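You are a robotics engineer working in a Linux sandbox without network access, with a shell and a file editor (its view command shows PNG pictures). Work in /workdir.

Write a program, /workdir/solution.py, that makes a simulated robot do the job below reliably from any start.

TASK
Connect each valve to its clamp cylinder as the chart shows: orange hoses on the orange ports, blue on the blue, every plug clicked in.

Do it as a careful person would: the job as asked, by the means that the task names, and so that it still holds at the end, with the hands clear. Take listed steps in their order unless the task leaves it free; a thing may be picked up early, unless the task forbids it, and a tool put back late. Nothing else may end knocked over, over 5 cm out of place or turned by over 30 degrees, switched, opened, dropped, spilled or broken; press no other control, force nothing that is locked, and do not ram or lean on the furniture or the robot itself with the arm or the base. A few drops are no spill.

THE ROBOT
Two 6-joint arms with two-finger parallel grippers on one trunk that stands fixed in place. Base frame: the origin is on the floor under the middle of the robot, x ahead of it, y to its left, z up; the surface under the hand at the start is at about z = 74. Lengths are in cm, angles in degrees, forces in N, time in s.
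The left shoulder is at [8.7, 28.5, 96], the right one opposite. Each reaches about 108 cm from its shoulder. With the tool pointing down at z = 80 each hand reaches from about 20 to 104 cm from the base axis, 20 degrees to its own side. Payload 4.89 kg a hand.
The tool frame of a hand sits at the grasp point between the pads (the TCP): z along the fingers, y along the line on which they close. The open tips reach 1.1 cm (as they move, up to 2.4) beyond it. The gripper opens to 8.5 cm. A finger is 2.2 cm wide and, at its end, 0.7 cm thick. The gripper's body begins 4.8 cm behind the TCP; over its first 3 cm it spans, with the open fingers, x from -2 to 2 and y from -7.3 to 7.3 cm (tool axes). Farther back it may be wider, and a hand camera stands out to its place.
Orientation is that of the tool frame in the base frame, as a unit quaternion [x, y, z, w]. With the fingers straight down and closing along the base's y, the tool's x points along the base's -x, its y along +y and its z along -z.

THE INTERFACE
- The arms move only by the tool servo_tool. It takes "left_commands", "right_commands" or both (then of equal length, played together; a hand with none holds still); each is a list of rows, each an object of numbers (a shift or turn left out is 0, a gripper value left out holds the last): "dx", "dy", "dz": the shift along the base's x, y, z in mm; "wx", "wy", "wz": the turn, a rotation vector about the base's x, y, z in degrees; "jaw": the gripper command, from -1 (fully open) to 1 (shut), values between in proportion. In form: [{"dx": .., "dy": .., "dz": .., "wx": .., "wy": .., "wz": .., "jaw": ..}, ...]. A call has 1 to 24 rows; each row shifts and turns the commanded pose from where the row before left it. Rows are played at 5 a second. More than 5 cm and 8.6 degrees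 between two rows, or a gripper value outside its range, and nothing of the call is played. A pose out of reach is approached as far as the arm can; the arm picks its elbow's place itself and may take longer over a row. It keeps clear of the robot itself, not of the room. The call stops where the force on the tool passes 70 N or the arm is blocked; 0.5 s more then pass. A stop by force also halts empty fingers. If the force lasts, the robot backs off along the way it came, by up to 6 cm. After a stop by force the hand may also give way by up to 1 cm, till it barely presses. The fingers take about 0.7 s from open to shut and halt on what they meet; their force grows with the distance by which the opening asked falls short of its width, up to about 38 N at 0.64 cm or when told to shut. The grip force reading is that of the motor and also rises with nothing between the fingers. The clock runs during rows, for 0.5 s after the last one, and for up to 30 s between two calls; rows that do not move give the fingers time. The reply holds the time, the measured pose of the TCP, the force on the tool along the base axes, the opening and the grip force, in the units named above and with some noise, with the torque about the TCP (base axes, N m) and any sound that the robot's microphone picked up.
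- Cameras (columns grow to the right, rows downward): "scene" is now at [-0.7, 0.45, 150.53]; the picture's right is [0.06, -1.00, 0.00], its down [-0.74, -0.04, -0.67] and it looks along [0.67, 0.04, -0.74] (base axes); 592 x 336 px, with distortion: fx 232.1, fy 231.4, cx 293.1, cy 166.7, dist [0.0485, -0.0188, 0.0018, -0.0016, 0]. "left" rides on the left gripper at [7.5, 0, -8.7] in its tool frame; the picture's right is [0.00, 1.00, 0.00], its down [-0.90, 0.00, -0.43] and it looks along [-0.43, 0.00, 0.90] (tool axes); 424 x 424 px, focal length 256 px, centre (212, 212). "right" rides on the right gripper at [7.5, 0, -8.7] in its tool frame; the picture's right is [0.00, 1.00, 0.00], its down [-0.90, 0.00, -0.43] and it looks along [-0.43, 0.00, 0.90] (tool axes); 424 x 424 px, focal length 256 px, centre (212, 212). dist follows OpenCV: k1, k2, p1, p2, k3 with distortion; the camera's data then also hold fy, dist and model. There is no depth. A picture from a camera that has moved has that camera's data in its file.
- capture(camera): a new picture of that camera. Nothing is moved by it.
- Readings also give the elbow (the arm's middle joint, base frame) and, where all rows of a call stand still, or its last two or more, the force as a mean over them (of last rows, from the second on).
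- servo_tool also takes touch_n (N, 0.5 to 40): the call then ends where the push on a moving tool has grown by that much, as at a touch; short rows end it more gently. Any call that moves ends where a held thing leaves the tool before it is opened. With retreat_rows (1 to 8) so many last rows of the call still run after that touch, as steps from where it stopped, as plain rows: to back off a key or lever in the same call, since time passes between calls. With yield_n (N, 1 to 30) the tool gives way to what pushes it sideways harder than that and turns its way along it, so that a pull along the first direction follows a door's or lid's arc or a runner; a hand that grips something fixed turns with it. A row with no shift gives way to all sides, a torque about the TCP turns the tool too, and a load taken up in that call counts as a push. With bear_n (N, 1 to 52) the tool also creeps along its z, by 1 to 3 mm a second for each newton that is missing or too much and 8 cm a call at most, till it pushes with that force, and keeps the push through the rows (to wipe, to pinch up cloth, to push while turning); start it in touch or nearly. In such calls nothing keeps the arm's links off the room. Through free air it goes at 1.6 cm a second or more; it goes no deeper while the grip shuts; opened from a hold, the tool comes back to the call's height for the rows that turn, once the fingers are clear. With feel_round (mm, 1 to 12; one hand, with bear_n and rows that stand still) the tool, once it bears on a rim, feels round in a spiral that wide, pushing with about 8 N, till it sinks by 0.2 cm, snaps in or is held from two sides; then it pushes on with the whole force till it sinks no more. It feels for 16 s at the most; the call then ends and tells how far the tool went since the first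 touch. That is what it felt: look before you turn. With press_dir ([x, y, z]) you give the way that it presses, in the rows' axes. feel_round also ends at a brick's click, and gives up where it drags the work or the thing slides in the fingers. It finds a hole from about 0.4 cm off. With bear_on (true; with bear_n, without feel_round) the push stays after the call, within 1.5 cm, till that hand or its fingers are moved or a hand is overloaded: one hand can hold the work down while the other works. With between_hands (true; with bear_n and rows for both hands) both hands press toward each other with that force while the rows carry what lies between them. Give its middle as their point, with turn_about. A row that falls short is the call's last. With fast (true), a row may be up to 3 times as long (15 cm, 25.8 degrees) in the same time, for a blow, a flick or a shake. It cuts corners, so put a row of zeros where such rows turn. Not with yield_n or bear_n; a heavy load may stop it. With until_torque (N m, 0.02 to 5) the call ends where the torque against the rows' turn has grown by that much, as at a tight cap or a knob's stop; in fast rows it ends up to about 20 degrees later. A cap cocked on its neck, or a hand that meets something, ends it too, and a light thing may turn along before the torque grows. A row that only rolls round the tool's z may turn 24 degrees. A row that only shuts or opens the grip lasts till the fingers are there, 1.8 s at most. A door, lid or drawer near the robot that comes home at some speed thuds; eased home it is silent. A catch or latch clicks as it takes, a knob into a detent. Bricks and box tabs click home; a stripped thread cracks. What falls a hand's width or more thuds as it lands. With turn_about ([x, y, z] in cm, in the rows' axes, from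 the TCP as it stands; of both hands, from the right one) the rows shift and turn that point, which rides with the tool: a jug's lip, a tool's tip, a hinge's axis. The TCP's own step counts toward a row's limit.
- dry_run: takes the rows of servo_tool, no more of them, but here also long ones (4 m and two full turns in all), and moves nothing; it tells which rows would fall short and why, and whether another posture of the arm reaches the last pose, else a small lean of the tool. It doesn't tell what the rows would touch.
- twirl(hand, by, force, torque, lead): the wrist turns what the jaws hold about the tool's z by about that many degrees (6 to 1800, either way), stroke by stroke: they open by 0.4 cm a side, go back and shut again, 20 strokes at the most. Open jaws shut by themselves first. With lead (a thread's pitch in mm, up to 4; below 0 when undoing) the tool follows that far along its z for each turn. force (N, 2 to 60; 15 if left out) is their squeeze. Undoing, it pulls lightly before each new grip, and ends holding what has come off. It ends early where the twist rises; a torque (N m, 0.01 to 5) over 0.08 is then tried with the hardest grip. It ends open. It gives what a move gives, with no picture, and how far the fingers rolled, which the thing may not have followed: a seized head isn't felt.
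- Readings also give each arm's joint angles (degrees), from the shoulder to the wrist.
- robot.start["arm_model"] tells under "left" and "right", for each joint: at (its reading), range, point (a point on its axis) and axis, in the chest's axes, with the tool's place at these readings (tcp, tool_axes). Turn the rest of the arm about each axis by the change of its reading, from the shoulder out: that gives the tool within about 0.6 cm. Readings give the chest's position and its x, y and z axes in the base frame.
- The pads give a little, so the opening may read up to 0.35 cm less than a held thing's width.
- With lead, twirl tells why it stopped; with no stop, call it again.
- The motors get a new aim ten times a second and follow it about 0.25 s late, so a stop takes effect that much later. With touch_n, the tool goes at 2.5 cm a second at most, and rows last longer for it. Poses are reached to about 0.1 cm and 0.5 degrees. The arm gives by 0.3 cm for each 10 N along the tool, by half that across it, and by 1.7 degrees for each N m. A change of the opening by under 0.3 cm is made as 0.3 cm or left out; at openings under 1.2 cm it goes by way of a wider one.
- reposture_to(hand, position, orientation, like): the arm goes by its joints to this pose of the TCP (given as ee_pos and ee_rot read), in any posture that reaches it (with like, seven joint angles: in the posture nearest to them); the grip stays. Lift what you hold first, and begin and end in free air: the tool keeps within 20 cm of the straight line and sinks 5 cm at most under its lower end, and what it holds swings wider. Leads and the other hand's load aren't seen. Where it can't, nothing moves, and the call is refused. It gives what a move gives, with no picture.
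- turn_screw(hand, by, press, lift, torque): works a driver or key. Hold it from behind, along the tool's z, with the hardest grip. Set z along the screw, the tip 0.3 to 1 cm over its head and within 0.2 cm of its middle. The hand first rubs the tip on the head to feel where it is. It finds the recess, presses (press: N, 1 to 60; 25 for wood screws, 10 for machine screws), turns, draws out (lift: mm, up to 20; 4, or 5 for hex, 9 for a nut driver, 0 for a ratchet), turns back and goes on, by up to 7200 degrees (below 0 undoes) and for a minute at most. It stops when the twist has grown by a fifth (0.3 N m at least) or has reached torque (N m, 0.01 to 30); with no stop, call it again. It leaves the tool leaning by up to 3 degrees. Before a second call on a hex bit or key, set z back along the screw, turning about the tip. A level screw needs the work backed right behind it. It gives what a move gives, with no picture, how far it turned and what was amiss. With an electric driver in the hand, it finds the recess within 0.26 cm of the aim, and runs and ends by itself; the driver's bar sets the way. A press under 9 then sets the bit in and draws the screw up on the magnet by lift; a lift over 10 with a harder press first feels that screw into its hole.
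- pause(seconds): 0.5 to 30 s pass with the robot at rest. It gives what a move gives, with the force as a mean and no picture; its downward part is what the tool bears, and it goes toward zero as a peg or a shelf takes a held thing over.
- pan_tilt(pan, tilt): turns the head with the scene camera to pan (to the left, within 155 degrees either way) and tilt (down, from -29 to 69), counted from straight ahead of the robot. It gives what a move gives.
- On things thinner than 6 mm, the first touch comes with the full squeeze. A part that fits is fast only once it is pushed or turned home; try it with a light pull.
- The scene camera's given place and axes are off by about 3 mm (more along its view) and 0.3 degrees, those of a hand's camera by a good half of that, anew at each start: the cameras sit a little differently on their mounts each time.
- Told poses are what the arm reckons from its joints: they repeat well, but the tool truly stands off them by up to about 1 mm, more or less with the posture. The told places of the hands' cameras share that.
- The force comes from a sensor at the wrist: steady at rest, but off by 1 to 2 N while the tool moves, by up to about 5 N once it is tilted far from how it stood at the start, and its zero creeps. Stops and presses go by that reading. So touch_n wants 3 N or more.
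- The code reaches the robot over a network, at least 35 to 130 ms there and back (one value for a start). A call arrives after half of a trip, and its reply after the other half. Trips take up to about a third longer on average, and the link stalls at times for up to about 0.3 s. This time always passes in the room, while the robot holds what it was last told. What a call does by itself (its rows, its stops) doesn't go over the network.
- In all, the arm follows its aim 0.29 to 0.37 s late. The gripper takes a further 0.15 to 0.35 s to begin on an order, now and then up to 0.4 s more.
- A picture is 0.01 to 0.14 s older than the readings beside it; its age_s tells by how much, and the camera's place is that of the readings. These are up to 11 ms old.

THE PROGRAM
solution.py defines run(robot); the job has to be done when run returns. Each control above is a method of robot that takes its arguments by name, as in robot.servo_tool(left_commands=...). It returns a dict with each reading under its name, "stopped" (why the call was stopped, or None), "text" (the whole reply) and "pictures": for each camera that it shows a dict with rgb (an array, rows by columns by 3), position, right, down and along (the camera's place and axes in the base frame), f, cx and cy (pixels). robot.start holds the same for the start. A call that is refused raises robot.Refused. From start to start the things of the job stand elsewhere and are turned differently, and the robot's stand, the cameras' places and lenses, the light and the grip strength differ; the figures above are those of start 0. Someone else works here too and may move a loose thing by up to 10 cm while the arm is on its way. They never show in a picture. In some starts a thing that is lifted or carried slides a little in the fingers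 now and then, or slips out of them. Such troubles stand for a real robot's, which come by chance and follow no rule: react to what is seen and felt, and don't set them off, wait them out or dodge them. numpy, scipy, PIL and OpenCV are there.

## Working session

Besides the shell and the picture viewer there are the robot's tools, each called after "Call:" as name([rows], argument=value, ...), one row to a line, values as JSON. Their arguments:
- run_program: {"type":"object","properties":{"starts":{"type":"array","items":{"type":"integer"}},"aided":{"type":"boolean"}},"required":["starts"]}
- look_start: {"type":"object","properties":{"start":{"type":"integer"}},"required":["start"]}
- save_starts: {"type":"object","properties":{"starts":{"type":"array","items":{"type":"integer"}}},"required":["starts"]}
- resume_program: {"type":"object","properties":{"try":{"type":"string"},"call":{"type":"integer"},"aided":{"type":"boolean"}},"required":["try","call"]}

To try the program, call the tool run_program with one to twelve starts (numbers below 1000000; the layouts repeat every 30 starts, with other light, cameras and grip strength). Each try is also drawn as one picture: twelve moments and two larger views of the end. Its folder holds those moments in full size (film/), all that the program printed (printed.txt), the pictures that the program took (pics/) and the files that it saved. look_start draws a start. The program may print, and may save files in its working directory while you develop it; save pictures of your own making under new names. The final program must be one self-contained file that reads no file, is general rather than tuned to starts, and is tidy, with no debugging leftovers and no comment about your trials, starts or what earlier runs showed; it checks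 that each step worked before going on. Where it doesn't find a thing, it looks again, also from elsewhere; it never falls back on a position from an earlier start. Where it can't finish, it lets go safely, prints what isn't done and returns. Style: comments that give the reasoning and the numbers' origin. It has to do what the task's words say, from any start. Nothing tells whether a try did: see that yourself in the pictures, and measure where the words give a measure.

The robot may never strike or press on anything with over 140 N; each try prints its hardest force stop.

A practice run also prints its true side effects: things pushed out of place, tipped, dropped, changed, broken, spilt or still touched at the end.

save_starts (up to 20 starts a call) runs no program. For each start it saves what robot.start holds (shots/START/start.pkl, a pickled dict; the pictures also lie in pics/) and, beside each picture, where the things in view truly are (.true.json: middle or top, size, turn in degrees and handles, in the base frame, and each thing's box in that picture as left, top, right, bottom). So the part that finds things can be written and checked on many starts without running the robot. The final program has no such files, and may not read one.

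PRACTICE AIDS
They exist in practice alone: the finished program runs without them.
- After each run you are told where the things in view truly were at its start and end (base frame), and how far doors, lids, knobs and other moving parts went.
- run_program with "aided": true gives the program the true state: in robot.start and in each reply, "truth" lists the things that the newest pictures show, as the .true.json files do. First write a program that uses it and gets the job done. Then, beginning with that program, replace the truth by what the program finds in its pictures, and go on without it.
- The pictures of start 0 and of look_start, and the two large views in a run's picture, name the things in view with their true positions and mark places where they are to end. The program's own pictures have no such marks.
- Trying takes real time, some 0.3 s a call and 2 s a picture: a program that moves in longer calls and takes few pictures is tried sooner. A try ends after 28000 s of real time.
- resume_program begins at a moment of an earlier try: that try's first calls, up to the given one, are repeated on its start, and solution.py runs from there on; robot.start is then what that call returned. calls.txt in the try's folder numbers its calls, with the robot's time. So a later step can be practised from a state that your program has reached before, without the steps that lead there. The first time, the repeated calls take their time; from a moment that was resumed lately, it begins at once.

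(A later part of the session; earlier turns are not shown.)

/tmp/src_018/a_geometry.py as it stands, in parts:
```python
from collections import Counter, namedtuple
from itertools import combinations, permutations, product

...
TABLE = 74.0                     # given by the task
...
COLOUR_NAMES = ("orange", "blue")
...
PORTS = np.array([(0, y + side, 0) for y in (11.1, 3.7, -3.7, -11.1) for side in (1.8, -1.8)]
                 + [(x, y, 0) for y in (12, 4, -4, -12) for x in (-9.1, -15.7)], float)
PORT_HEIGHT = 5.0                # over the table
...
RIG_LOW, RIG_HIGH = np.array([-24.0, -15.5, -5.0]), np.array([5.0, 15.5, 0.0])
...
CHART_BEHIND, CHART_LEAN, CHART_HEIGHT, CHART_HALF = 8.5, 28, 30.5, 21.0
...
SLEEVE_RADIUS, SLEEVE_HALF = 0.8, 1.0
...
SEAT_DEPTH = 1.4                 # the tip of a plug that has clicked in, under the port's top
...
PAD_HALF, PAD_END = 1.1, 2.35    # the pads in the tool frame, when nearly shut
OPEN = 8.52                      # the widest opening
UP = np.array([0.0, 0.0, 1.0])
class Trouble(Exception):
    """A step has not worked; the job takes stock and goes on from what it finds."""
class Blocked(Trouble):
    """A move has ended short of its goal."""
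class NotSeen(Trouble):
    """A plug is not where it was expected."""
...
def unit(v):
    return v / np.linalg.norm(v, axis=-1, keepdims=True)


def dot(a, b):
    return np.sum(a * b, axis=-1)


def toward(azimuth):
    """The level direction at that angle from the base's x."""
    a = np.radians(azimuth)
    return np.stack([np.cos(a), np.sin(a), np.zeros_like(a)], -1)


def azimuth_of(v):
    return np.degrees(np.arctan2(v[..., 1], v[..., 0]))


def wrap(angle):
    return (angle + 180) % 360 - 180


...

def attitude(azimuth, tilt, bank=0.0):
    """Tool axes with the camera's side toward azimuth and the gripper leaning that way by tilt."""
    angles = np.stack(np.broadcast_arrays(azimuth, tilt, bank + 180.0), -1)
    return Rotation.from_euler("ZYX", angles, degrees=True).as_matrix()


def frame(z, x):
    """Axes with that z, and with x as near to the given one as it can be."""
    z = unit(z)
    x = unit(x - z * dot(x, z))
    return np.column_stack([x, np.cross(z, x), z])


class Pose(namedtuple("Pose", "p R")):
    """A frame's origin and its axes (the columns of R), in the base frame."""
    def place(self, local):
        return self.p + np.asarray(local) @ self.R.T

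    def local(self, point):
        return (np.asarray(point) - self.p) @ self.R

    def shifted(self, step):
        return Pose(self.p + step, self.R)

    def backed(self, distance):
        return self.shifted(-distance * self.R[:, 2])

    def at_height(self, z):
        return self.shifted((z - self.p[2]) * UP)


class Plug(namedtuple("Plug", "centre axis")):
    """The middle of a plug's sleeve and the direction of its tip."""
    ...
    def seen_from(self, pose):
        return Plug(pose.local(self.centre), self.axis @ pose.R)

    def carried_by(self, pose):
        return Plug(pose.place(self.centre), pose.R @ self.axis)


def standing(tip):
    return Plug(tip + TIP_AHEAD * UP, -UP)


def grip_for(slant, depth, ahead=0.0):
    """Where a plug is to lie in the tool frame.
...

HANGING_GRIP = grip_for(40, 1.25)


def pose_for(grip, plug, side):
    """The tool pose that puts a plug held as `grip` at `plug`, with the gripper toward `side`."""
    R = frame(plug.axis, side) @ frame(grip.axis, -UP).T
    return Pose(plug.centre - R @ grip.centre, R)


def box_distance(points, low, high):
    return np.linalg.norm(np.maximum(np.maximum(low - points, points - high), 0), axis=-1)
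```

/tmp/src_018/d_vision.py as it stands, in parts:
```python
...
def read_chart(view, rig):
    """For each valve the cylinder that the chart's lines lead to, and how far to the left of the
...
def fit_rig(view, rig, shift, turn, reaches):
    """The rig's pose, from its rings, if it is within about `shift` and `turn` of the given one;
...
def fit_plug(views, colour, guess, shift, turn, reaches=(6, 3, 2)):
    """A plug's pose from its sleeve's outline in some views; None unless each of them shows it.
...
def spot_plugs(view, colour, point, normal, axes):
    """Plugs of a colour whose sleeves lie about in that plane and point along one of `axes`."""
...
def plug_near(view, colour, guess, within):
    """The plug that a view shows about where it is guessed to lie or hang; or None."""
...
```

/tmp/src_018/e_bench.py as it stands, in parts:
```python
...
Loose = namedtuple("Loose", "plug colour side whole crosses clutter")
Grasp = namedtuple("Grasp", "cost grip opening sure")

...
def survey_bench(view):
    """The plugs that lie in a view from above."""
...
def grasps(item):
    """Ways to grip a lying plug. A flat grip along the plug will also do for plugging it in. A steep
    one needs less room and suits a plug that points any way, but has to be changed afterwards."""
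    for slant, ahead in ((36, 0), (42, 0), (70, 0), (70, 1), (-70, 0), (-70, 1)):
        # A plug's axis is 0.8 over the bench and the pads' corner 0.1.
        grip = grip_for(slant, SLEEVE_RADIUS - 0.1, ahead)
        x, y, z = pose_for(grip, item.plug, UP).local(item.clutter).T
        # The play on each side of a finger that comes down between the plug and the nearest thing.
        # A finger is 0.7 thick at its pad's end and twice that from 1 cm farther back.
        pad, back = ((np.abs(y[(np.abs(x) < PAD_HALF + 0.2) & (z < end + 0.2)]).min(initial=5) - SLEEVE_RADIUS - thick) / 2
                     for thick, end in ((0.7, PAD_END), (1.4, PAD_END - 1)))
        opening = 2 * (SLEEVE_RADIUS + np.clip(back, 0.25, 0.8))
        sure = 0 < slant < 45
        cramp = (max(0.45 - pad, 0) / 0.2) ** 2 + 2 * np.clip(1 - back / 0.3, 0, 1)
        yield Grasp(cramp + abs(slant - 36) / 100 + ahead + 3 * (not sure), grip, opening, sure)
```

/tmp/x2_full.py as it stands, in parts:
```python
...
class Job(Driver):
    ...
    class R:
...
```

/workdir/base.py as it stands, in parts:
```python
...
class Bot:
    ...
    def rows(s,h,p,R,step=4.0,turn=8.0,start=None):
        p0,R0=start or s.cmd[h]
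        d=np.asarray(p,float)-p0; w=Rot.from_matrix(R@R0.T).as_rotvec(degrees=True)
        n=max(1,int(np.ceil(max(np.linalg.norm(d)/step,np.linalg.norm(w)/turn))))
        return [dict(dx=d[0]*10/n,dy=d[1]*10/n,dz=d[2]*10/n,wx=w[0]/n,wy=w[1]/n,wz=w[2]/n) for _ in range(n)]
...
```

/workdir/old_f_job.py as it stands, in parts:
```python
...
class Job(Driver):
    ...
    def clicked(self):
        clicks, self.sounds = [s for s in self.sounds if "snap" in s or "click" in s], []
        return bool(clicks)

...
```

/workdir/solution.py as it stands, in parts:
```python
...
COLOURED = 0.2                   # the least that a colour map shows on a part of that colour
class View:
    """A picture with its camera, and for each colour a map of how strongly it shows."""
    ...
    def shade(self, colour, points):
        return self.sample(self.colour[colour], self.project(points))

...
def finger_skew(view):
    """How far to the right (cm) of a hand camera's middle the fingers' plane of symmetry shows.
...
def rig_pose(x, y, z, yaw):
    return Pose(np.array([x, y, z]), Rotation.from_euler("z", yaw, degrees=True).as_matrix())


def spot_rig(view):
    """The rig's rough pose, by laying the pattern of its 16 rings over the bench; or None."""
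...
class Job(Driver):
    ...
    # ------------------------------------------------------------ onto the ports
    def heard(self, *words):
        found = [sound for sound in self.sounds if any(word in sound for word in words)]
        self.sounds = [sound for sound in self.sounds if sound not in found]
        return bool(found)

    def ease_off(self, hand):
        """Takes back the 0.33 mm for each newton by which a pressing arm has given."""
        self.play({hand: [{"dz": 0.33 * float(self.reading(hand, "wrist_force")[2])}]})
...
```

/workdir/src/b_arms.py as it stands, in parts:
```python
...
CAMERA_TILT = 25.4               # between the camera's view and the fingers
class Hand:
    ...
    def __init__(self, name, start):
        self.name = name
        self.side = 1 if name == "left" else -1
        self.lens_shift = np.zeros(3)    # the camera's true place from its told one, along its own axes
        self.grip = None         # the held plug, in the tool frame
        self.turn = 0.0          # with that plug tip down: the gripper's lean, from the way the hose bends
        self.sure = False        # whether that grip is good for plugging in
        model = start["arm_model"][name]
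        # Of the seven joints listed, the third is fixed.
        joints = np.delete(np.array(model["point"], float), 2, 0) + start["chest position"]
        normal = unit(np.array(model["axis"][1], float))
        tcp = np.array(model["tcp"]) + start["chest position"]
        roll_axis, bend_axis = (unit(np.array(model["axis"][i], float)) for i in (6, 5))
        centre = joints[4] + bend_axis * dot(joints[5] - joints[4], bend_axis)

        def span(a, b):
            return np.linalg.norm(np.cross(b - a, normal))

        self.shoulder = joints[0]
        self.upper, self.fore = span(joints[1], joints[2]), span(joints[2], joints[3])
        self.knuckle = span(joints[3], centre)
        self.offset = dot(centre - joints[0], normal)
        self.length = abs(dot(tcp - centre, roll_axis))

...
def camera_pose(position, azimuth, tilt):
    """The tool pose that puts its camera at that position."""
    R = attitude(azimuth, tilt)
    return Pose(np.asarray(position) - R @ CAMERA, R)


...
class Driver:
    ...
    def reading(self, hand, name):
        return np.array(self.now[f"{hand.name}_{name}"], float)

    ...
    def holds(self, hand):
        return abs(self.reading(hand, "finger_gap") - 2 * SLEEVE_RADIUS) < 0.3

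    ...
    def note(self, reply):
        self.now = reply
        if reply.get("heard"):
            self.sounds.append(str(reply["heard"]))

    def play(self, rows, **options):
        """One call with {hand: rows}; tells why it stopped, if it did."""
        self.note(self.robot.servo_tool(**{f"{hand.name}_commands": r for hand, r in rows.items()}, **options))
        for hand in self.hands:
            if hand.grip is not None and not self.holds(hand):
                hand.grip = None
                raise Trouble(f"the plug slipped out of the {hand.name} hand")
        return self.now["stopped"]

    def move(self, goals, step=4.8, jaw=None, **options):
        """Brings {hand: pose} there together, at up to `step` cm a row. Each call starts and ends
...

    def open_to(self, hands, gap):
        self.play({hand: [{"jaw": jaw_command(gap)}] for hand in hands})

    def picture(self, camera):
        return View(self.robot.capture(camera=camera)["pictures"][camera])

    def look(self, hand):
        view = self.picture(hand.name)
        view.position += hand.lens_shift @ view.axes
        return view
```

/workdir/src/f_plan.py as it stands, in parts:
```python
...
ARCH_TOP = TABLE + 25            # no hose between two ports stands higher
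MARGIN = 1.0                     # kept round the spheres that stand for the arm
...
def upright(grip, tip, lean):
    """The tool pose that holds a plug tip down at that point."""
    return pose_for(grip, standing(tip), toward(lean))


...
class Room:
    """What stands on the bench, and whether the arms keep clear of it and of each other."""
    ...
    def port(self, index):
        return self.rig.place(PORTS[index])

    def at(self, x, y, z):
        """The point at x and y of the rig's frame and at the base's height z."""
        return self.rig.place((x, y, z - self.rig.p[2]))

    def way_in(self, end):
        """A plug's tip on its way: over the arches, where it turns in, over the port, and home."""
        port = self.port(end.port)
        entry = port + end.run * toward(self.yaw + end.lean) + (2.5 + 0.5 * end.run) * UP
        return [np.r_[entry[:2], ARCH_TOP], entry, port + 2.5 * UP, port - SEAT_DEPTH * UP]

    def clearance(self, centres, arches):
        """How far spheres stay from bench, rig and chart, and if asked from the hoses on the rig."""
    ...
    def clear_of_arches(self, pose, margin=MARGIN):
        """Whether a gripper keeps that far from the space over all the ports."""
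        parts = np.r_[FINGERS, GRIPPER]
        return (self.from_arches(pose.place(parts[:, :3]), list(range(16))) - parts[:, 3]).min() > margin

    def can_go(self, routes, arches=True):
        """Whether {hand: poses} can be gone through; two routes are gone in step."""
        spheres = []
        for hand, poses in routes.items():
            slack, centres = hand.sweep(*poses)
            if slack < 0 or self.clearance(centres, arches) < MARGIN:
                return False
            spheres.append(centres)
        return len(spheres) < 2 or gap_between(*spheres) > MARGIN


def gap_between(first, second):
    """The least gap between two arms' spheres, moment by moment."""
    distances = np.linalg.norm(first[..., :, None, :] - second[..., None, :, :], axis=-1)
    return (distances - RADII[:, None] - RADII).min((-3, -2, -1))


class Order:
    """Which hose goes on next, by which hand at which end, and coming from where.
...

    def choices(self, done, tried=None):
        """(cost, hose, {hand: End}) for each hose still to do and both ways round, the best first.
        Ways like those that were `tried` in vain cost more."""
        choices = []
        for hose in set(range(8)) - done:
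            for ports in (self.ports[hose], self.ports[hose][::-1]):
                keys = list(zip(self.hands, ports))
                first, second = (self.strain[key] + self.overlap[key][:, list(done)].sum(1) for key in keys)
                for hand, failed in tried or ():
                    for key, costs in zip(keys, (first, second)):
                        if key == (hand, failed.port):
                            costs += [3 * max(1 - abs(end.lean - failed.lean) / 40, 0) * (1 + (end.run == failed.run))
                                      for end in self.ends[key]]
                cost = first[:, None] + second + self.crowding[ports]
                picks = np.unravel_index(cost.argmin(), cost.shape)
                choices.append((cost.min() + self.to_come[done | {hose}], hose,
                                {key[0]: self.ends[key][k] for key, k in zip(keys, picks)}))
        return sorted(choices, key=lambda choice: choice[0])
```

View /workdir/v/a.png

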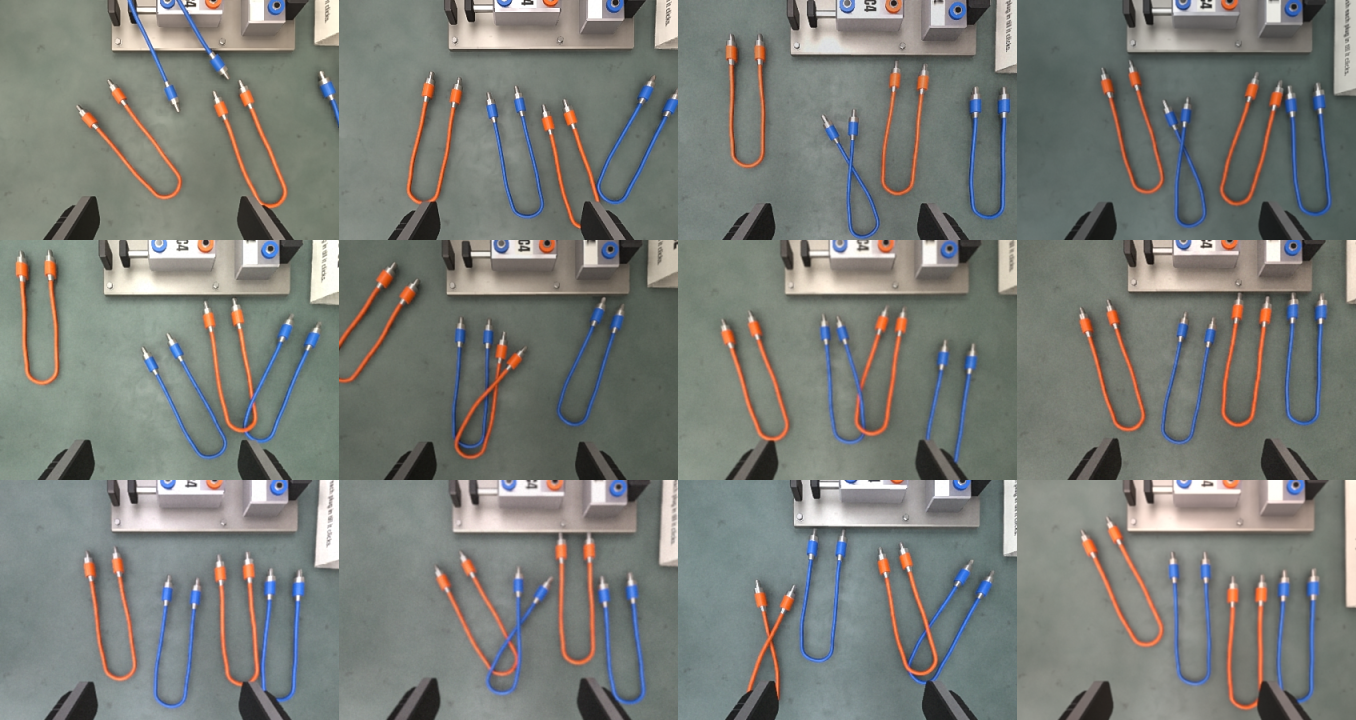

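```bash
cd /workdir; cp -r src /tmp/src_pre024; python3 - <<'E'
s=open('src/a_geometry.py').read()
s=s.replace("from collections import Counter, namedtuple\n","from collections import namedtuple\nfrom contextlib import suppress\n")
s=s.replace('''def attitude(azimuth''','''def yawed(azimuth):
    return Rotation.from_euler("z", azimuth, degrees=True).as_matrix()


def attitude(azimuth''')
s=s.replace('''HANGING_GRIP = grip_for(40, 1.25)
''','''HANGING_GRIP = grip_for(40, 1.25)
# Where the free plug comes to rest when the held one points down and the hose bends toward x. The hose
# keeps the plane of its bend; the plug's weight draws it to 7.5 aside and 9.2 lower, leaning by 9 degrees.
USUAL_HANG = Plug(np.array([7.5, 0, -9.2]), unit(np.array([-0.16, 0, -1])))
''')
open('src/a_geometry.py','w').write(s)

s=open('src/b_arms.py').read()
s=s.replace('''        self.sure = False        # whether''','''        self.hang = None         # and where the hose's other plug then hangs, as in USUAL_HANG
        self.sure = False        # whether''')
s=s.replace('''        self.note(self.robot.servo_tool(**{f"{hand.name}_commands": r for hand, r in rows.items()}, **options))
''','''        try:
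            self.note(self.robot.servo_tool(**{f"{hand.name}_commands": r for hand, r in rows.items()}, **options))
        except self.robot.Refused as refusal:
            raise Blocked(f"a move was refused: {refusal}") from refusal
''')
s=s.replace('''    def play(self, rows''','''    def heard(self, *words):
        """Whether such a sound has come since it was last asked for."""
        found = [sound for sound in self.sounds if any(word in sound for word in words)]
        self.sounds = [sound for sound in self.sounds if sound not in found]
        return bool(found)

    def play(self, rows''')
s=s.replace('''    def open_to(self''','''    def move_toward(self, goals, **options):
        """Like move, for goals that need not be reached. Hands that hinder each other go one by one."""
        try:
            self.move(goals, **options)
        except Blocked:
            for hand in goals if len(goals) > 1 else ():
                with suppress(Blocked):
                    self.move({hand: goals[hand]}, **options)

    def open_to(self''')
open('src/b_arms.py','w').write(s)

s=open('src/d_vision.py').read()
s=s.replace('Rotation.from_euler("z", yaw, degrees=True).as_matrix())','yawed(yaw))')
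s+='''def plugs_in_space(views, colour, around):
    """Plugs within about 10 cm of that point's distance from the cameras, seen in two of the views."""
    spotted = []
    for view in views:
        normal = -view.axes[2]
        axes = toward(np.arange(0, 360, 6.0)) @ view.axes
        spotted.append([(view, plug) for nearer in (9, 4.5, 0, -6)
                        for plug in spot_plugs(view, colour, around + nearer * normal, normal, axes)])
    for first, second in combinations(spotted, 2):
        for (view_a, a), (view_b, b) in product(first, second):
            rays = unit(np.array([a.centre - view_a.position, b.centre - view_b.position]))
            reach = np.linalg.lstsq(rays.T * (1, -1), view_b.position - view_a.position, rcond=None)[0]
            points = np.array([view_a.position, view_b.position]) + reach[:, None] * rays
            if np.linalg.norm(points[0] - points[1]) < 1.0:
                # Each view gives a plane that holds the plug's axis.
                axis = unit(np.cross(np.cross(rays[0], a.axis), np.cross(rays[1], b.axis)) + 1e-9)
                guess = Plug(points.mean(0), axis * np.sign(dot(axis, a.axis)))
                plug = fit_plug([view_a, view_b], colour, guess, 0.5, 15, (4, 3, 2))
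                if plug is not None:
                    yield plug


def shows_seated(view, colour, port):
    """Whether a view from aside and above shows a sleeve just where that of a seated plug would be.
    A plug that has come unlatched stands 0.8 higher and shows its collar at the lowest points."""
    centre = standing(port - SEAT_DEPTH * UP).centre
    rim = SLEEVE_RADIUS * toward(azimuth_of(view.position - centre) + np.array([-30, 0, 30]))
    points = centre + rim[:, None] + np.array([-0.6, 0, 0.6])[:, None] * UP
    return view.shade(colour, points).min() > COLOURED


'''
open('src/d_vision.py','w').write(s)

s=open('src/f_plan.py').read()
s=s.replace('''    def can_go(self, routes, arches=True):''','''    def can_go(self, routes, margin=MARGIN):''')
s=s.replace("self.clearance(centres, arches) < MARGIN:\n                return False","self.clearance(centres, True) < margin:\n                return False")
s=s.replace("gap_between(*spheres) > MARGIN","gap_between(*spheres) > margin")
a=s.index("    def choices")
s=s[:a]+'''    def costs(self, hand, port, done, failed=()):
        """Of each way onto a port. Ways like the (hand, End) that have `failed` cost more."""
        costs = self.strain[hand, port] + self.overlap[hand, port][:, list(done)].sum(1)
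        for its_hand, its in failed:
            if (its_hand, its.port) == (hand, port):
                costs += [3 * max(1 - abs(end.lean - its.lean) / 40, 0) * (1 + (end.run == its.run))
                          for end in self.ends[hand, port]]
        return costs

    def choices(self, done, failed=()):
        """(cost, hose, {hand: End}) for each hose still to do and both ways round, the best first."""
        choices = []
        for hose in set(range(8)) - done:
            for ports in (self.ports[hose], self.ports[hose][::-1]):
                keys = list(zip(self.hands, ports))
                first, second = (self.costs(*key, done, failed) for key in keys)
                cost = first[:, None] + second + self.crowding[ports]
                picks = np.unravel_index(cost.argmin(), cost.shape)
                choices.append((cost.min() + self.to_come[done | {hose}], hose,
                                {key[0]: self.ends[key][k] for key, k in zip(keys, picks)}))
        return sorted(choices, key=lambda choice: choice[0])


'''
open('src/f_plan.py','w').write(s)
E
cat > src/g_job.py <<'E'
# ---------------------------------------------------------------- the job
CARRY = TABLE + 18               # a plug's tip at this height lets the other hang clear of the rig
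AIRING = TABLE + 33              # and at this height even if the hose hangs straight down
FRONT = -33                      # along the rig's x: room for both hands between the robot and the rig
PATIENCE = 14                    # troubles in a row, with no hose put on, before the job is given up

# Where to try for a port's hole: (toward the gripper, across). The hole takes a tip from 0.2 cm off.
# The pads fix a plug across their plane but not within it, so the search runs mostly that way.
PROBES = ((0, 0), (0.25, 0), (-0.25, 0), (0, 0.22), (0, -0.22), (0.5, 0), (-0.5, 0))

# A way to hand the free plug over: the holder's lean, the free plug's bearing from the held one,
# the taker's lean, and a cost for awkward postures and for the twist that this will leave in the hose.
Layout = namedtuple("Layout", "holder_lean bearing taker_lean cost")
Pick = namedtuple("Pick", "cost item hand grasp way_out")


def lean_of(pose):
    return azimuth_of(-pose.R[:, 2])


class Job(Driver):
    def __init__(self, robot):
        super().__init__(robot)
        self.room = None
        self.order = None
        self.loose = []              # the plugs last seen on the bench
        self.colour = None           # of the hose in hand
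        self.ends = {}               # where each hand is to put its end of that
        self.inspected = False       # whether the rig has been looked over since it was last touched
        # What has been tried for the present hose; each try makes a like one less likely.
        self.tried_grasps, self.tried_layouts, self.failed_ends = [], [], []

    def holders(self):
        return [hand for hand in self.hands if hand.grip is not None]

    def done(self):
        """The hoses that are on."""
        return frozenset(hose for hose, ports in enumerate(self.order.ports) if self.room.seated.issuperset(ports))

    def destinations(self):
        return [choice for choice in self.order.choices(self.done(), self.failed_ends) if choice[0] < np.inf]

    # ------------------------------------------------------------ places for the hands
    def over(self, hand, x, y, height):
        """The hand with its camera looking straight down on that place of the rig's frame."""
        return camera_pose(self.room.at(x, y, TABLE + height), -90 * hand.side, -CAMERA_TILT)

    def home(self, hand):
        """Where a hand waits: over the hoses of its own side, all of them in its view."""
        return self.over(hand, -17, 41 * hand.side, 39)

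    def front(self, hand, grip, z=CARRY):
        """Off the rig's near corner, from where a held plug is brought to the hand-over."""
        return upright(grip, self.room.at(FRONT, 26 * hand.side, z), 90 * hand.side)

    def go_home(self, hands):
        low = {hand: self.pose(hand).at_height(ARCH_TOP) for hand in hands if self.pose(hand).p[2] < ARCH_TOP - 3}
        if low:
            self.move_toward(low)
        self.move({hand: self.home(hand) for hand in hands}, jaw=OPEN)

    def let_go(self, hands, gap):
        """Opens the fingers and draws back along them, through the space that the gripper has
        taken up, till it is clear of the hoses on the rig."""
        for hand in hands:
            hand.grip = None
        self.open_to(hands, gap)
        self.move_toward({hand: self.pose(hand).backed(4) for hand in hands}, step=1.5)
        goals = {}
        for hand in hands:
            for distance in range(4, 30, 2):
                goals[hand] = self.pose(hand).backed(distance)
                if self.room.clear_of_arches(goals[hand]):
                    break
        self.move_toward(goals, step=2.0)

    # ------------------------------------------------------------ rig and chart
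    def find_rig(self):
        rig = spot_rig(View(self.robot.start["pictures"]["scene"]))
        for pan, tilt in ((0, 45), (20, 50), (-20, 50), (0, 60)):
            if rig is None:
                self.move({hand: camera_pose((55, 55 * hand.side, 115), -90 * hand.side, -CAMERA_TILT)
                           for hand in self.hands})
                self.note(self.robot.pan_tilt(pan=pan, tilt=tilt))
                rig = spot_rig(self.picture("scene"))
        if rig is None:
            raise Trouble("the rig was not found")
        self.room = Room(rig)
        self.go_home(self.hands)
        found = [self.measure_rig(hand) for hand in (self.right, self.left)]
        self.room = Room(rig_pose(*np.mean([rig.p for rig in found], 0),
                                  np.mean([azimuth_of(rig.R[:, 0]) for rig in found])))

    def measure_rig(self, hand):
        """The rig's pose as a hand's camera sees it, and that camera's true place. An error along
        its view shows, from straight above, as one of the ports' height."""
        for x, y, height in ((-12, 7, 31), (-16, 12, 34), (-8, 12, 28)):
            self.move({hand: self.over(hand, x, y * hand.side, height)})
            view = self.picture(hand.name)
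            skew = finger_skew(view)
            view.position -= skew * view.axes[0]
            rough = spot_rig(view)
            if rough is not None:
                rig, seen = fit_rig(view, rough, 0.5, 1.0, (5, 3, 2))
                if np.sum(seen > 0.6) >= 8:
                    hand.lens_shift = np.array([-skew, 0, rig.p[2] - TABLE - PORT_HEIGHT])
                    if hand is self.right:
                        self.go_home([hand])
                    return rig.at_height(TABLE + PORT_HEIGHT)
        raise Trouble("the rig's ports could not be made out")

    def find_links(self):
        for spot in ((-20, 0, 24), (-26, 7, 26), (-26, -7, 26), (-16, 0, 22)):
            # The camera looks level, so that the chart lies in the half of the picture that has no fingers.
            self.move({self.left: camera_pose(self.room.rig.place(spot), self.room.yaw + 180, 62)})
            chart = read_chart(self.look(self.left), self.room.rig)
            if chart is not None:
                links, middle = chart
                print("The chart shows", ", ".join(f"V{v + 1} to C{c + 1}" for v, c in enumerate(links)))
                self.room.chart = (middle - CHART_HALF, middle + CHART_HALF)
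                self.order = Order(self.room, self.hands, links)
                return self.go_home([self.left])
        raise Trouble("the chart could not be read")

    # ------------------------------------------------------------ taking a plug
    def can_reach(self, hand, *poses):
        other = self.other(hand)
        return self.room.can_go({hand: poses, other: [self.pose(other)]}, margin=0)

    def measure(self, hand, plug, within, ready, opening):
        """A plug's pose from two pictures with no turn between them. The first is taken from aside
        and from so far back that the fingers hide nothing, the second from the pose ready(plug).
        Where the plug doesn't stand out from what is behind it, a step aside helps."""
        away = np.sign(dot(ready(plug).R[:, 1], ready(plug).p - self.pose(self.other(hand)).p))
        views = []
        for steps in (((-3, 7, -7), (-3, -7, -7), (-3, 4, -7), (-3, -4, -7)),
                      ((0, 0, 0), (0, -2.5, -1), (-2.5, 0, -1), (0, 2.5, -1))):
            poses = [Pose(ready(plug).place(np.multiply(step, (1, away, 1))), ready(plug).R) for step in steps]
            for pose in [pose for pose in poses if self.can_reach(hand, pose)][:2 + 2 * len(views)]:
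                self.move({hand: pose}, jaw=opening)
                view = self.look(hand)
                found = plug_near(view, self.colour, plug, 2.5 if views else within)
                if found and views:
                    found = fit_plug(views + [view], self.colour, found, 0.7, 15, (8, 4, 2, 2))
                if found:
                    break
            else:
                raise NotSeen("the plug is not where it should be")
            views, plug = views + [view], found
        return plug

    def take(self, hand, guess, within, aim, side, way_in, opening):
        """Measures a plug and grips it as near as can be to `aim`, with the gripper toward `side`.
        The hand comes in along `way_in` (tool frame)."""
        def ready(plug):
            pose = pose_for(aim, plug, side)
            return Pose(pose.place(way_in), pose.R)

        plug = self.measure(hand, guess, within, ready, opening)
        pose = pose_for(aim, plug, side)
        # The pads' lowest corner keeps 0.1 over the bench, whose height is known better than the plug's.
        corners = pose.place([(x * PAD_HALF, y * opening / 2, PAD_END) for x, y in product((1, -1), repeat=2)])
        pose = pose.shifted(max(0, TABLE + 0.1 - corners[:, 2].min()) * UP)
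        if not self.can_reach(hand, ready(plug), pose):
            raise NotSeen("the plug is out of reach where it is")
        self.move({hand: Pose(pose.place(0.6 * np.array(way_in)), pose.R)})
        self.close_in(hand, pose, opening)
        grip = plug.seen_from(self.pose(hand))
        self.shut(hand)
        # The pads bring the plug into their middle plane and leave it as it was within that plane.
        hand.grip, hand.hang = Plug(grip.centre * (1, 0, 1), unit(grip.axis * (1, 0, 1))), USUAL_HANG

    def close_in(self, hand, pose, opening):
        """The last stretch. A finger that lands on a neighbouring plug sweeps that aside and tries again."""
        for sweep in (5.0, 6.5):
            try:
                return self.move({hand: pose}, step=0.4, touch_n=5)
            except Blocked:
                self.move({hand: self.pose(hand).shifted(0.2 * UP)})
                self.open_to([hand], sweep)
                self.open_to([hand], opening)
        return self.move({hand: pose}, step=0.4, touch_n=10)

    def shut(self, hand):
        self.open_to([hand], 0)
        if not self.holds(hand):
            raise Trouble("the fingers shut on no plug")

    # ------------------------------------------------------------ from the bench
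    def ways_out(self, hand, grasp, plug):
        """Routes that lift a lying plug, turn it tip down well away from the rig, and bring it to the front."""
        x, y, _ = self.room.rig.local(plug.tip)
        pose = pose_for(grasp.grip, plug, UP)
        flank = self.room.at(np.clip(x, -20, -12), hand.side * max(hand.side * y, 32), CARRY)
        # A steep grip may have to turn the plug right round, so it first lifts the whole hose.
        lifted = pose.shifted(10 * UP - 3 * plug.axis if grasp.sure else 22 * UP)
        return [[lifted, upright(grasp.grip, flank, lean), self.front(hand, grasp.grip)] for lean in (180, 90 * hand.side)]

    def choose(self):
        """The best Pick among the loose plugs, costed from the best that the order allows; or None."""
        destinations, later = self.destinations(), {}
        for (cost, hose, ends), hand, side in product(destinations, self.hands, (1, -1)):
            cost += min(layout.cost for layout in self.layouts(hand, 90 * side, ends)) - destinations[0][0]
            later[hose % 2, hand, side] = min(later.get((hose % 2, hand, side), np.inf), cost)
        options = []
        for item in self.loose:
            # A hose that lies across another is best taken first, and one under another last.
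            # One that lies on the rig has to go before others are put on over it.
            lie = -2 * item.crosses if item.whole else 1 + 4 * item.crosses
            behind = self.room.rig.local(item.plug.centre - 8 * item.plug.axis)
            lie -= 30 * (box_distance(behind, RIG_LOW, RIG_HIGH) == 0)
            for grasp, hand in product(grasps(item), self.hands):
                again = sum(np.exp(-np.linalg.norm(item.plug.centre - centre) / 3) * (5 + 4 * (style == grasp.style))
                            for centre, style in self.tried_grasps)
                if (item.colour, hand, item.side) in later:
                    options.append(Pick(later[item.colour, hand, item.side] + lie + grasp.cost + again,
                                        item, hand, grasp, None))
        for option in sorted(options, key=lambda option: option.cost):
            hand, grasp, plug = option.hand, option.grasp, option.item.plug
            pose, other = pose_for(grasp.grip, plug, UP), self.other(hand)
            for way_out in self.ways_out(hand, grasp, plug):
                route = [self.home(hand), pose.shifted(4 * UP).backed(7), pose] + way_out
                if self.room.can_go({hand: route, other: [self.home(other)]}):
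                    return option._replace(way_out=way_out)
        return None

    def search(self):
        """Chooses from what the waiting hands see; if that is nothing good, also from what they see elsewhere."""
        self.loose = [item for hand in self.hands for item in survey_bench(self.look(hand))]
        choice = self.choose()
        for (x, y), hand in product(((-38, 18), (0, 41), (-36, 45), (-17, 56), (-17, 28)), self.hands):
            pose = self.over(hand, x, y * hand.side, 39)
            if (choice is None or choice.cost > 9) and self.room.can_go({hand: [self.home(hand), pose]}):
                self.move({hand: pose})
                self.loose += [new for new in survey_bench(self.look(hand))
                               if all(np.linalg.norm(new.plug.centre - old.plug.centre) > 1 for old in self.loose)]
                self.go_home([hand])
                choice = self.choose()
        if choice is None:
            raise Trouble("no loose hose is in reach")
        return choice

    def pick(self):
        _, item, hand, grasp, way_out = self.search()
        self.colour, self.tried_layouts = item.colour, []
        self.tried_grasps.append((item.plug.centre, grasp.style))
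        self.take(hand, item.plug, 2.0, grasp.grip, UP, 4 * UP @ pose_for(grasp.grip, item.plug, UP).R, grasp.opening)
        hand.turn, hand.sure = 90 * item.side, grasp.sure
        for pose in way_out:
            self.move({hand: pose})

    def set_down(self, hand):
        """Lays the hose on the freest place at the hand's side, drawn out so that it lies open.
        It will be picked up by its other plug, which may suit better."""
        def crowding(x):
            return sum(np.exp(-np.linalg.norm(self.room.at(x, 30 * hand.side, TABLE) - item.plug.centre + 7 * item.plug.axis) / 5)
                       for item in self.loose if self.tried_grasps[-1][0] is not item.plug.centre)

        for x, heading in product(sorted(range(-36, 0, 4), key=crowding), (-90, 90)):
            plug = Plug(self.room.at(x, 25 * hand.side, TABLE + 1.6), toward(heading * hand.side))
            pose = pose_for(hand.grip, plug, UP)
            route = [self.front(hand, hand.grip, AIRING), pose.shifted(26 * UP - 14 * plug.axis), pose]
            if self.room.can_go({hand: route}):
                for pose in route:
                    self.move({hand: pose}, step=3.0)
                self.tried_grasps.append((plug.centre, None))
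                self.let_go([hand], 4.0)
                return self.go_home([hand])
        raise Trouble("there is no place to lay the hose down")

    # ------------------------------------------------------------ from hand to hand
    def layouts(self, holder, turn, ends):
        last_bearing = azimuth_of(PORTS[ends[self.left].port] - PORTS[ends[self.right].port])
        last_bearing = 90 + wrap(last_bearing - 90)
        for across, taker_turn in product(range(180, -1, -45), (0, 90, -90, 45, -45)):
            # `across` leads from the right hand's plug to the left hand's.
            bearing = across if holder is self.right else across + 180
            leans = {holder: (bearing + turn) % 360, self.other(holder): (bearing + taker_turn) % 360}
            if 180 <= leans[self.right] <= 315 and 45 <= leans[self.left] <= 180:
                twist = sum(ends[hand].lean - leans[hand] for hand in self.hands) - 2 * (last_bearing - across)
                awkward = sum((wrap(leans[hand] - 112 * hand.side) / 90) ** 2 for hand in self.hands)
                yield Layout(leans[holder], bearing, leans[self.other(holder)], (twist / 150) ** 2 + awkward)

    def spread(self, poses, grips):
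        """The plugs of those poses upright over the arches' height, drawn 15 cm apart so that the hands can turn."""
        left, right = (grips[hand].carried_by(poses[hand]).tip * (1, 1, 0) for hand in self.hands)
        return {hand: upright(grips[hand], (left + right) / 2 + 7.5 * hand.side * unit(left - right) + ARCH_TOP * UP,
                              lean_of(poses[hand])) for hand in self.hands}

    def ways_in(self, ends, grips):
        """The hands' poses over the arches, where they turn in, and over the ports."""
        return [{hand: upright(grip, self.room.way_in(ends[hand])[stage], self.room.yaw + ends[hand].lean)
                 for hand, grip in grips.items()} for stage in range(3)]

    def plan_hand_over(self, holder):
        """Settles where the hose is to go. Gives a layout, the moves that lead to it, and the free plug's place."""
        taker, hang = self.other(holder), holder.hang
        now = {hand: self.pose(hand) for hand in self.hands}
        grips, fresh = {hand: hand.grip for hand in self.hands}, dict.fromkeys(self.hands, HANGING_GRIP)
        tried = [layout.taker_lean for layout in self.tried_layouts if layout]
        options = [(cost + layout.cost + 2 * tried.count(layout.taker_lean), ends, layout)
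                   for cost, hose, ends in self.destinations() if hose % 2 == self.colour
                   for layout in self.layouts(holder, holder.turn, ends)]
        for _, ends, layout in sorted(options, key=lambda option: option[0]):
            for rise, x, y in product((0, 5), (FRONT, FRONT + 4, FRONT - 4), (0, 6, -6)):
                # However the hose hangs, its free plug is taken at the usual height.
                height = CARRY + rise + USUAL_HANG.centre[2] - hang.centre[2]
                tip = self.room.at(x, y, height) - hang.centre[0] / 2 * toward(layout.bearing)
                free, side = hang.carried_by(Pose(standing(tip).centre, yawed(layout.bearing))), toward(layout.taker_lean)
                held, taking = upright(holder.grip, tip, layout.holder_lean), pose_for(HANGING_GRIP, free, side)
                if taker.grip is None:
                    moves, leaving = [{holder: held, taker: now[taker]}], now[taker]
                else:
                    there = {holder: held, taker: pose_for(taker.grip, free, side)}
                    moves, leaving = [self.spread(there, grips), there], there[taker].backed(8)
                taken = {holder: upright(HANGING_GRIP, tip, layout.holder_lean), taker: taking}
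                onward = [taken, self.spread(taken, fresh), self.ways_in(ends, fresh)[0]]
                if (self.room.can_go({holder: [held], taker: [leaving, taking.backed(12), taking]})
                        and all(self.room.can_go({hand: [poses[hand] for poses in route] for hand in self.hands})
                                for route in ([now] + moves, onward))):
                    self.ends = ends
                    return layout, moves, free
        raise Trouble("there is no room to hand the hose over")

    def find_hang(self, holder):
        """A hose that has kinked or twisted hangs its own way: it is held high and looked at from three sides."""
        taker, views = self.other(holder), []
        self.move({holder: upright(holder.grip, self.room.at(FRONT, 6 * holder.side, AIRING), 90 * holder.side)}, step=3.0)
        held = self.held(holder)
        for azimuth in 90 * taker.side + np.array([0, -20, 20]):
            # From level with the held plug, all that hangs lower is in the free half of the picture.
            pose = camera_pose(held.centre + 34 * toward(azimuth), azimuth, 58)
            if self.can_reach(taker, self.pose(taker), pose):
                self.move({taker: pose})
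                views.append(self.look(taker))
        self.go_home([taker])
        for plug in plugs_in_space(views, self.colour, held.centre - 10 * UP):
            offset = plug.centre - held.centre
            # One that has stuck beside the holder's fingers can't be taken.
            if np.linalg.norm(offset) > 6 and np.linalg.norm(offset[:2]) < 16 and plug.centre[2] > TABLE + 3:
                bearing = azimuth_of(offset)
                holder.turn = lean_of(self.pose(holder)) - bearing
                holder.hang = plug.seen_from(Pose(held.centre, yawed(bearing)))
                return True
        return False

    def hand_over(self, holder):
        """The other hand takes the plug that hangs free. If it holds that plug badly, it first lets go of it."""
        taker = self.other(holder)
        if taker.grip is None and (len(self.tried_layouts) > 3 or not (holder.hang or self.find_hang(holder))):
            return self.set_down(holder)
        self.tried_layouts.append(None)
        layout, moves, free = self.plan_hand_over(holder)
        self.tried_layouts[-1] = layout
        for goals in moves:
            self.move(goals)
        if taker.grip is not None:
            self.let_go([taker], 4.0)
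        try:
            self.take(taker, free, 6.0, HANGING_GRIP, toward(layout.taker_lean), (0, 0, -5), 4.0)
        except NotSeen:
            holder.hang = None
            raise
        taker.turn, taker.sure = layout.taker_lean - layout.bearing - 180, True
        self.tried_layouts = []

    # ------------------------------------------------------------ onto the ports
    def press(self, hand, rows, **options):
        """Plays rows that press down; tells whether the plug has clicked. Unless they are stopped, the
        arm stays sprung, and the 0.33 mm by which it has given for each newton are taken back."""
        if not self.play({hand: rows}, **options):
            self.play({hand: [{"dz": 0.33 * float(self.reading(hand, "wrist_force")[2])}]})
        return self.heard("snap", "click")

    def push_home(self, hand, port):
        """The click takes about 22 N, and other hoses that lean on the gripper up to 6 N more. A plug
        that has got past the rim and jams, as it may if it stands a little askew, is rocked about its
        tip by 3 degrees each way while the push is kept up."""
        if self.press(hand, [{"dz": -1.5}] * 24, touch_n=33):
            return True
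        rocking = [{axis: turn} for axis in ("wx", "wy") for turn in (1.5, 1.5, -1.5, -1.5, -1.5, -1.5, 1.5, 1.5)]
        return self.held(hand).tip[2] < port[2] - 0.2 and self.press(
            hand, rocking, bear_n=33, press_dir=[0, 0, -1], turn_about=(self.pose(hand).R @ hand.grip.tip).tolist())

    def lift_out(self, hand, port):
        """Straight up, till the tip is clear of the port. A latched or jammed plug springs the arm first."""
        for _ in range(3):
            if self.held(hand).tip[2] < port[2] + 0.5:
                self.move_toward({hand: self.pose(hand).shifted((port[2] + 1 - self.held(hand).tip[2]) * UP)}, step=0.5)

    def find_port(self, hand, index):
        """The port as this hand's camera sees it from close by. The same camera has measured the
        plug, so that its errors, and the arm's, fall out."""
        rig, seen = fit_rig(self.look(hand), self.room.rig, 0.2, 0.05, (5, 3, 2))
        return (rig if seen[index] > 0.3 else self.room.rig).place(PORTS[index])

    def plug_in(self, hand, end, port):
        lean = self.room.yaw + end.lean
        self.heard("snap", "click")
        for along, across in PROBES:
            aim = port + along * toward(lean) + across * toward(lean + 90)
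            self.move({hand: upright(hand.grip, aim + 0.5 * UP, lean)}, step=1.0)
            if self.push_home(hand, port):
                return self.room.seated.add(end.port)
            self.lift_out(hand, port)
        # Either the plug has shifted in the fingers or a hose is in the way; the next try allows for both.
        hand.sure = False
        self.failed_ends.append((hand, end))
        raise Trouble("the plug did not click in")

    def connect(self):
        grips = {hand: hand.grip for hand in self.hands}
        high, entry, over = self.ways_in(self.ends, grips)
        self.inspected = False
        try:
            self.move(self.spread({hand: self.pose(hand) for hand in self.hands}, grips))
            self.move(high)
            self.move(entry, step=2.5)
            if any(end.run for end in self.ends.values()):
                self.move(over, step=1.5)
        except Blocked:
            self.failed_ends += self.ends.items()
            raise
        ports = {hand: self.find_port(hand, end.port) for hand, end in self.ends.items()}
        # The shallower grip is the likelier to need changing, which is easier while no plug is in.
        for hand in sorted(self.hands, key=lambda hand: hand.grip.centre[0]):
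            self.plug_in(hand, self.ends[hand], ports[hand])
        self.tried_grasps, self.failed_ends = [], []
        self.let_go(self.hands, 2.7)
        self.go_home(self.hands)

    # ------------------------------------------------------------ checking and mending
    def inspect(self):
        """Looks at the rig from one side after another, till every plug that has clicked in has been
        seen in its place. Any other has been pulled out again."""
        unseen = set(self.room.seated)
        for hand, azimuths in ((self.left, (160, 130, 95, 180)), (self.right, (200, 230, 265, 185))):
            for azimuth in azimuths:
                pose = camera_pose(self.room.at(-8, 0, TABLE + 33) + 23 * toward(self.room.yaw + azimuth),
                                   self.room.yaw + azimuth, 26)
                if unseen and self.can_reach(hand, self.pose(hand), pose):
                    self.move({hand: pose})
                    view = self.look(hand)
                    unseen = {port for port in unseen if not shows_seated(view, port % 2, self.room.port(port))}
            self.go_home([hand])
        self.room.seated -= unseen
        self.inspected = True

    def unplug(self, port):
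        """Takes hold of a hose by the plug that is still in, coming in the way a gripper leaves."""
        ways = [(cost, hand, end) for hand in self.hands for end, cost
                in zip(self.order.ends[hand, port], self.order.costs(hand, port, self.done(), self.failed_ends))]
        _, hand, end = min(ways, key=lambda way: way[0])
        self.failed_ends.append((hand, end))
        pose = upright(HANGING_GRIP, self.room.way_in(end)[-1], self.room.yaw + end.lean)
        self.move({hand: pose.backed(24)}, jaw=3.2)
        self.move({hand: pose.backed(5)}, step=2.0)
        self.move({hand: pose}, step=0.4, touch_n=12)
        self.shut(hand)
        hand.grip, hand.hang, hand.sure = HANGING_GRIP, None, True
        self.colour, self.ends, self.tried_layouts = port % 2, {hand: end}, []
        self.recover()

    def recover(self):
        """Brings the hands to where a next step can begin: empty ones home, the others clear of the rig."""
        empty = [hand for hand in self.hands
                 if hand.grip is None and np.linalg.norm(self.pose(hand).p - self.home(hand).p) > 2]
        if empty:
            self.let_go(empty, 3.5)
            self.go_home(empty)
        holders = self.holders()
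        if not any(hand in self.ends and np.linalg.norm(self.held(hand).tip - self.room.port(self.ends[hand].port)) < 22
                   and not self.room.clear_of_arches(self.pose(hand), 6) for hand in holders):
            return
        # Out the way they came in.
        for hand in holders:
            self.lift_out(hand, self.room.port(self.ends[hand].port))
            self.room.seated.discard(self.ends[hand].port)
        for goals in self.ways_in(self.ends, {hand: hand.grip for hand in holders})[::-1]:
            if any(goal.p[2] > self.pose(hand).p[2] for hand, goal in goals.items()):
                self.move_toward(goals, step=2.0)
        if len(holders) == 1:
            # The free plug hangs lower and has to clear the arches too.
            self.move_toward({holders[0]: self.pose(holders[0]).shifted(14 * UP)}, step=2.0)
            self.move({holders[0]: self.front(holders[0], holders[0].grip, ARCH_TOP + 14)}, step=3.0)
        elif all(hand.sure for hand in holders):
            self.left.sure = False       # handing over anew also plans the way anew

    # ------------------------------------------------------------ step by step
    def step(self):
        holders, done = self.holders(), self.done()
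        unsure = [hand for hand in holders if not hand.sure]
        half_on = self.room.seated.difference(*(self.order.ports[hose] for hose in done))
        if len(holders) == 1:
            self.hand_over(holders[0])
        elif unsure:
            self.hand_over(self.other(unsure[0]))
        elif holders:
            self.connect()
        elif self.heard("pop") or len(done) == 8:
            self.inspect()
        elif half_on:
            self.unplug(min(half_on))
        else:
            self.pick()

    def work(self):
        """Each step is chosen from what the hands hold and what is on the rig, so after any trouble the
        job goes on from there. Steps that end well but lead nowhere are counted too."""
        most, troubles, steps, orderly = 0, 0, 0, True
        while not (len(self.done()) == 8 and self.inspected and orderly) and troubles < PATIENCE and steps < 4 * PATIENCE:
            try:
                if orderly:
                    self.step()
                else:
                    self.recover()
                orderly = True
            except Trouble as trouble:
                print(f"Trouble: {trouble}")
                troubles, orderly = troubles + 1, False
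            steps += 1
            if len(self.done()) > most:
                most, troubles, steps = len(self.done()), 0, 0

    def stand_down(self):
        """Lays down what the hands still hold and takes them out of the way."""
        self.recover()
        holders = self.holders()
        if len(holders) == 2:
            for z in (ARCH_TOP, TABLE + 1.5):
                self.move({hand: upright(hand.grip, self.room.at(FRONT, 9 * hand.side, z), 90 * hand.side) for hand in holders})
            self.let_go(holders, 4.0)
            self.go_home(holders)
        elif holders:
            self.set_down(holders[0])


def run(robot):
    job = Job(robot)
    try:
        job.find_rig()
        job.find_links()
    except Trouble as trouble:
        print(f"No hose is connected: {trouble}")
        return
    job.work()
    try:
        job.stand_down()
    except Trouble as trouble:
        print(f"Trouble: {trouble}")
        for hand in job.hands:
            hand.grip = None
        job.open_to(job.hands, 4.0)
    missing = [f"{COLOUR_NAMES[valve % 2]} V{valve // 2 + 1} to C{cylinder // 2 - 3}"
               for valve, cylinder in job.order.ports if valve not in job.done()]
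    print("Not connected: " + ", ".join(missing) if missing else "All eight hoses are on, every plug clicked in.")
E
python3 - <<'E'
s=open('/workdir/src/e_bench.py').read()
s=s.replace('"cost grip opening sure")','"cost grip opening sure style")')
s=s.replace("grip, opening, sure)","grip, opening, sure, (slant, ahead))")
open('/workdir/src/e_bench.py','w').write(s)
E
grep -n "Refused" -r runs/001*/solution.py base.py x1.py 2>/dev/null | head -3
```

```text
(no output)
```

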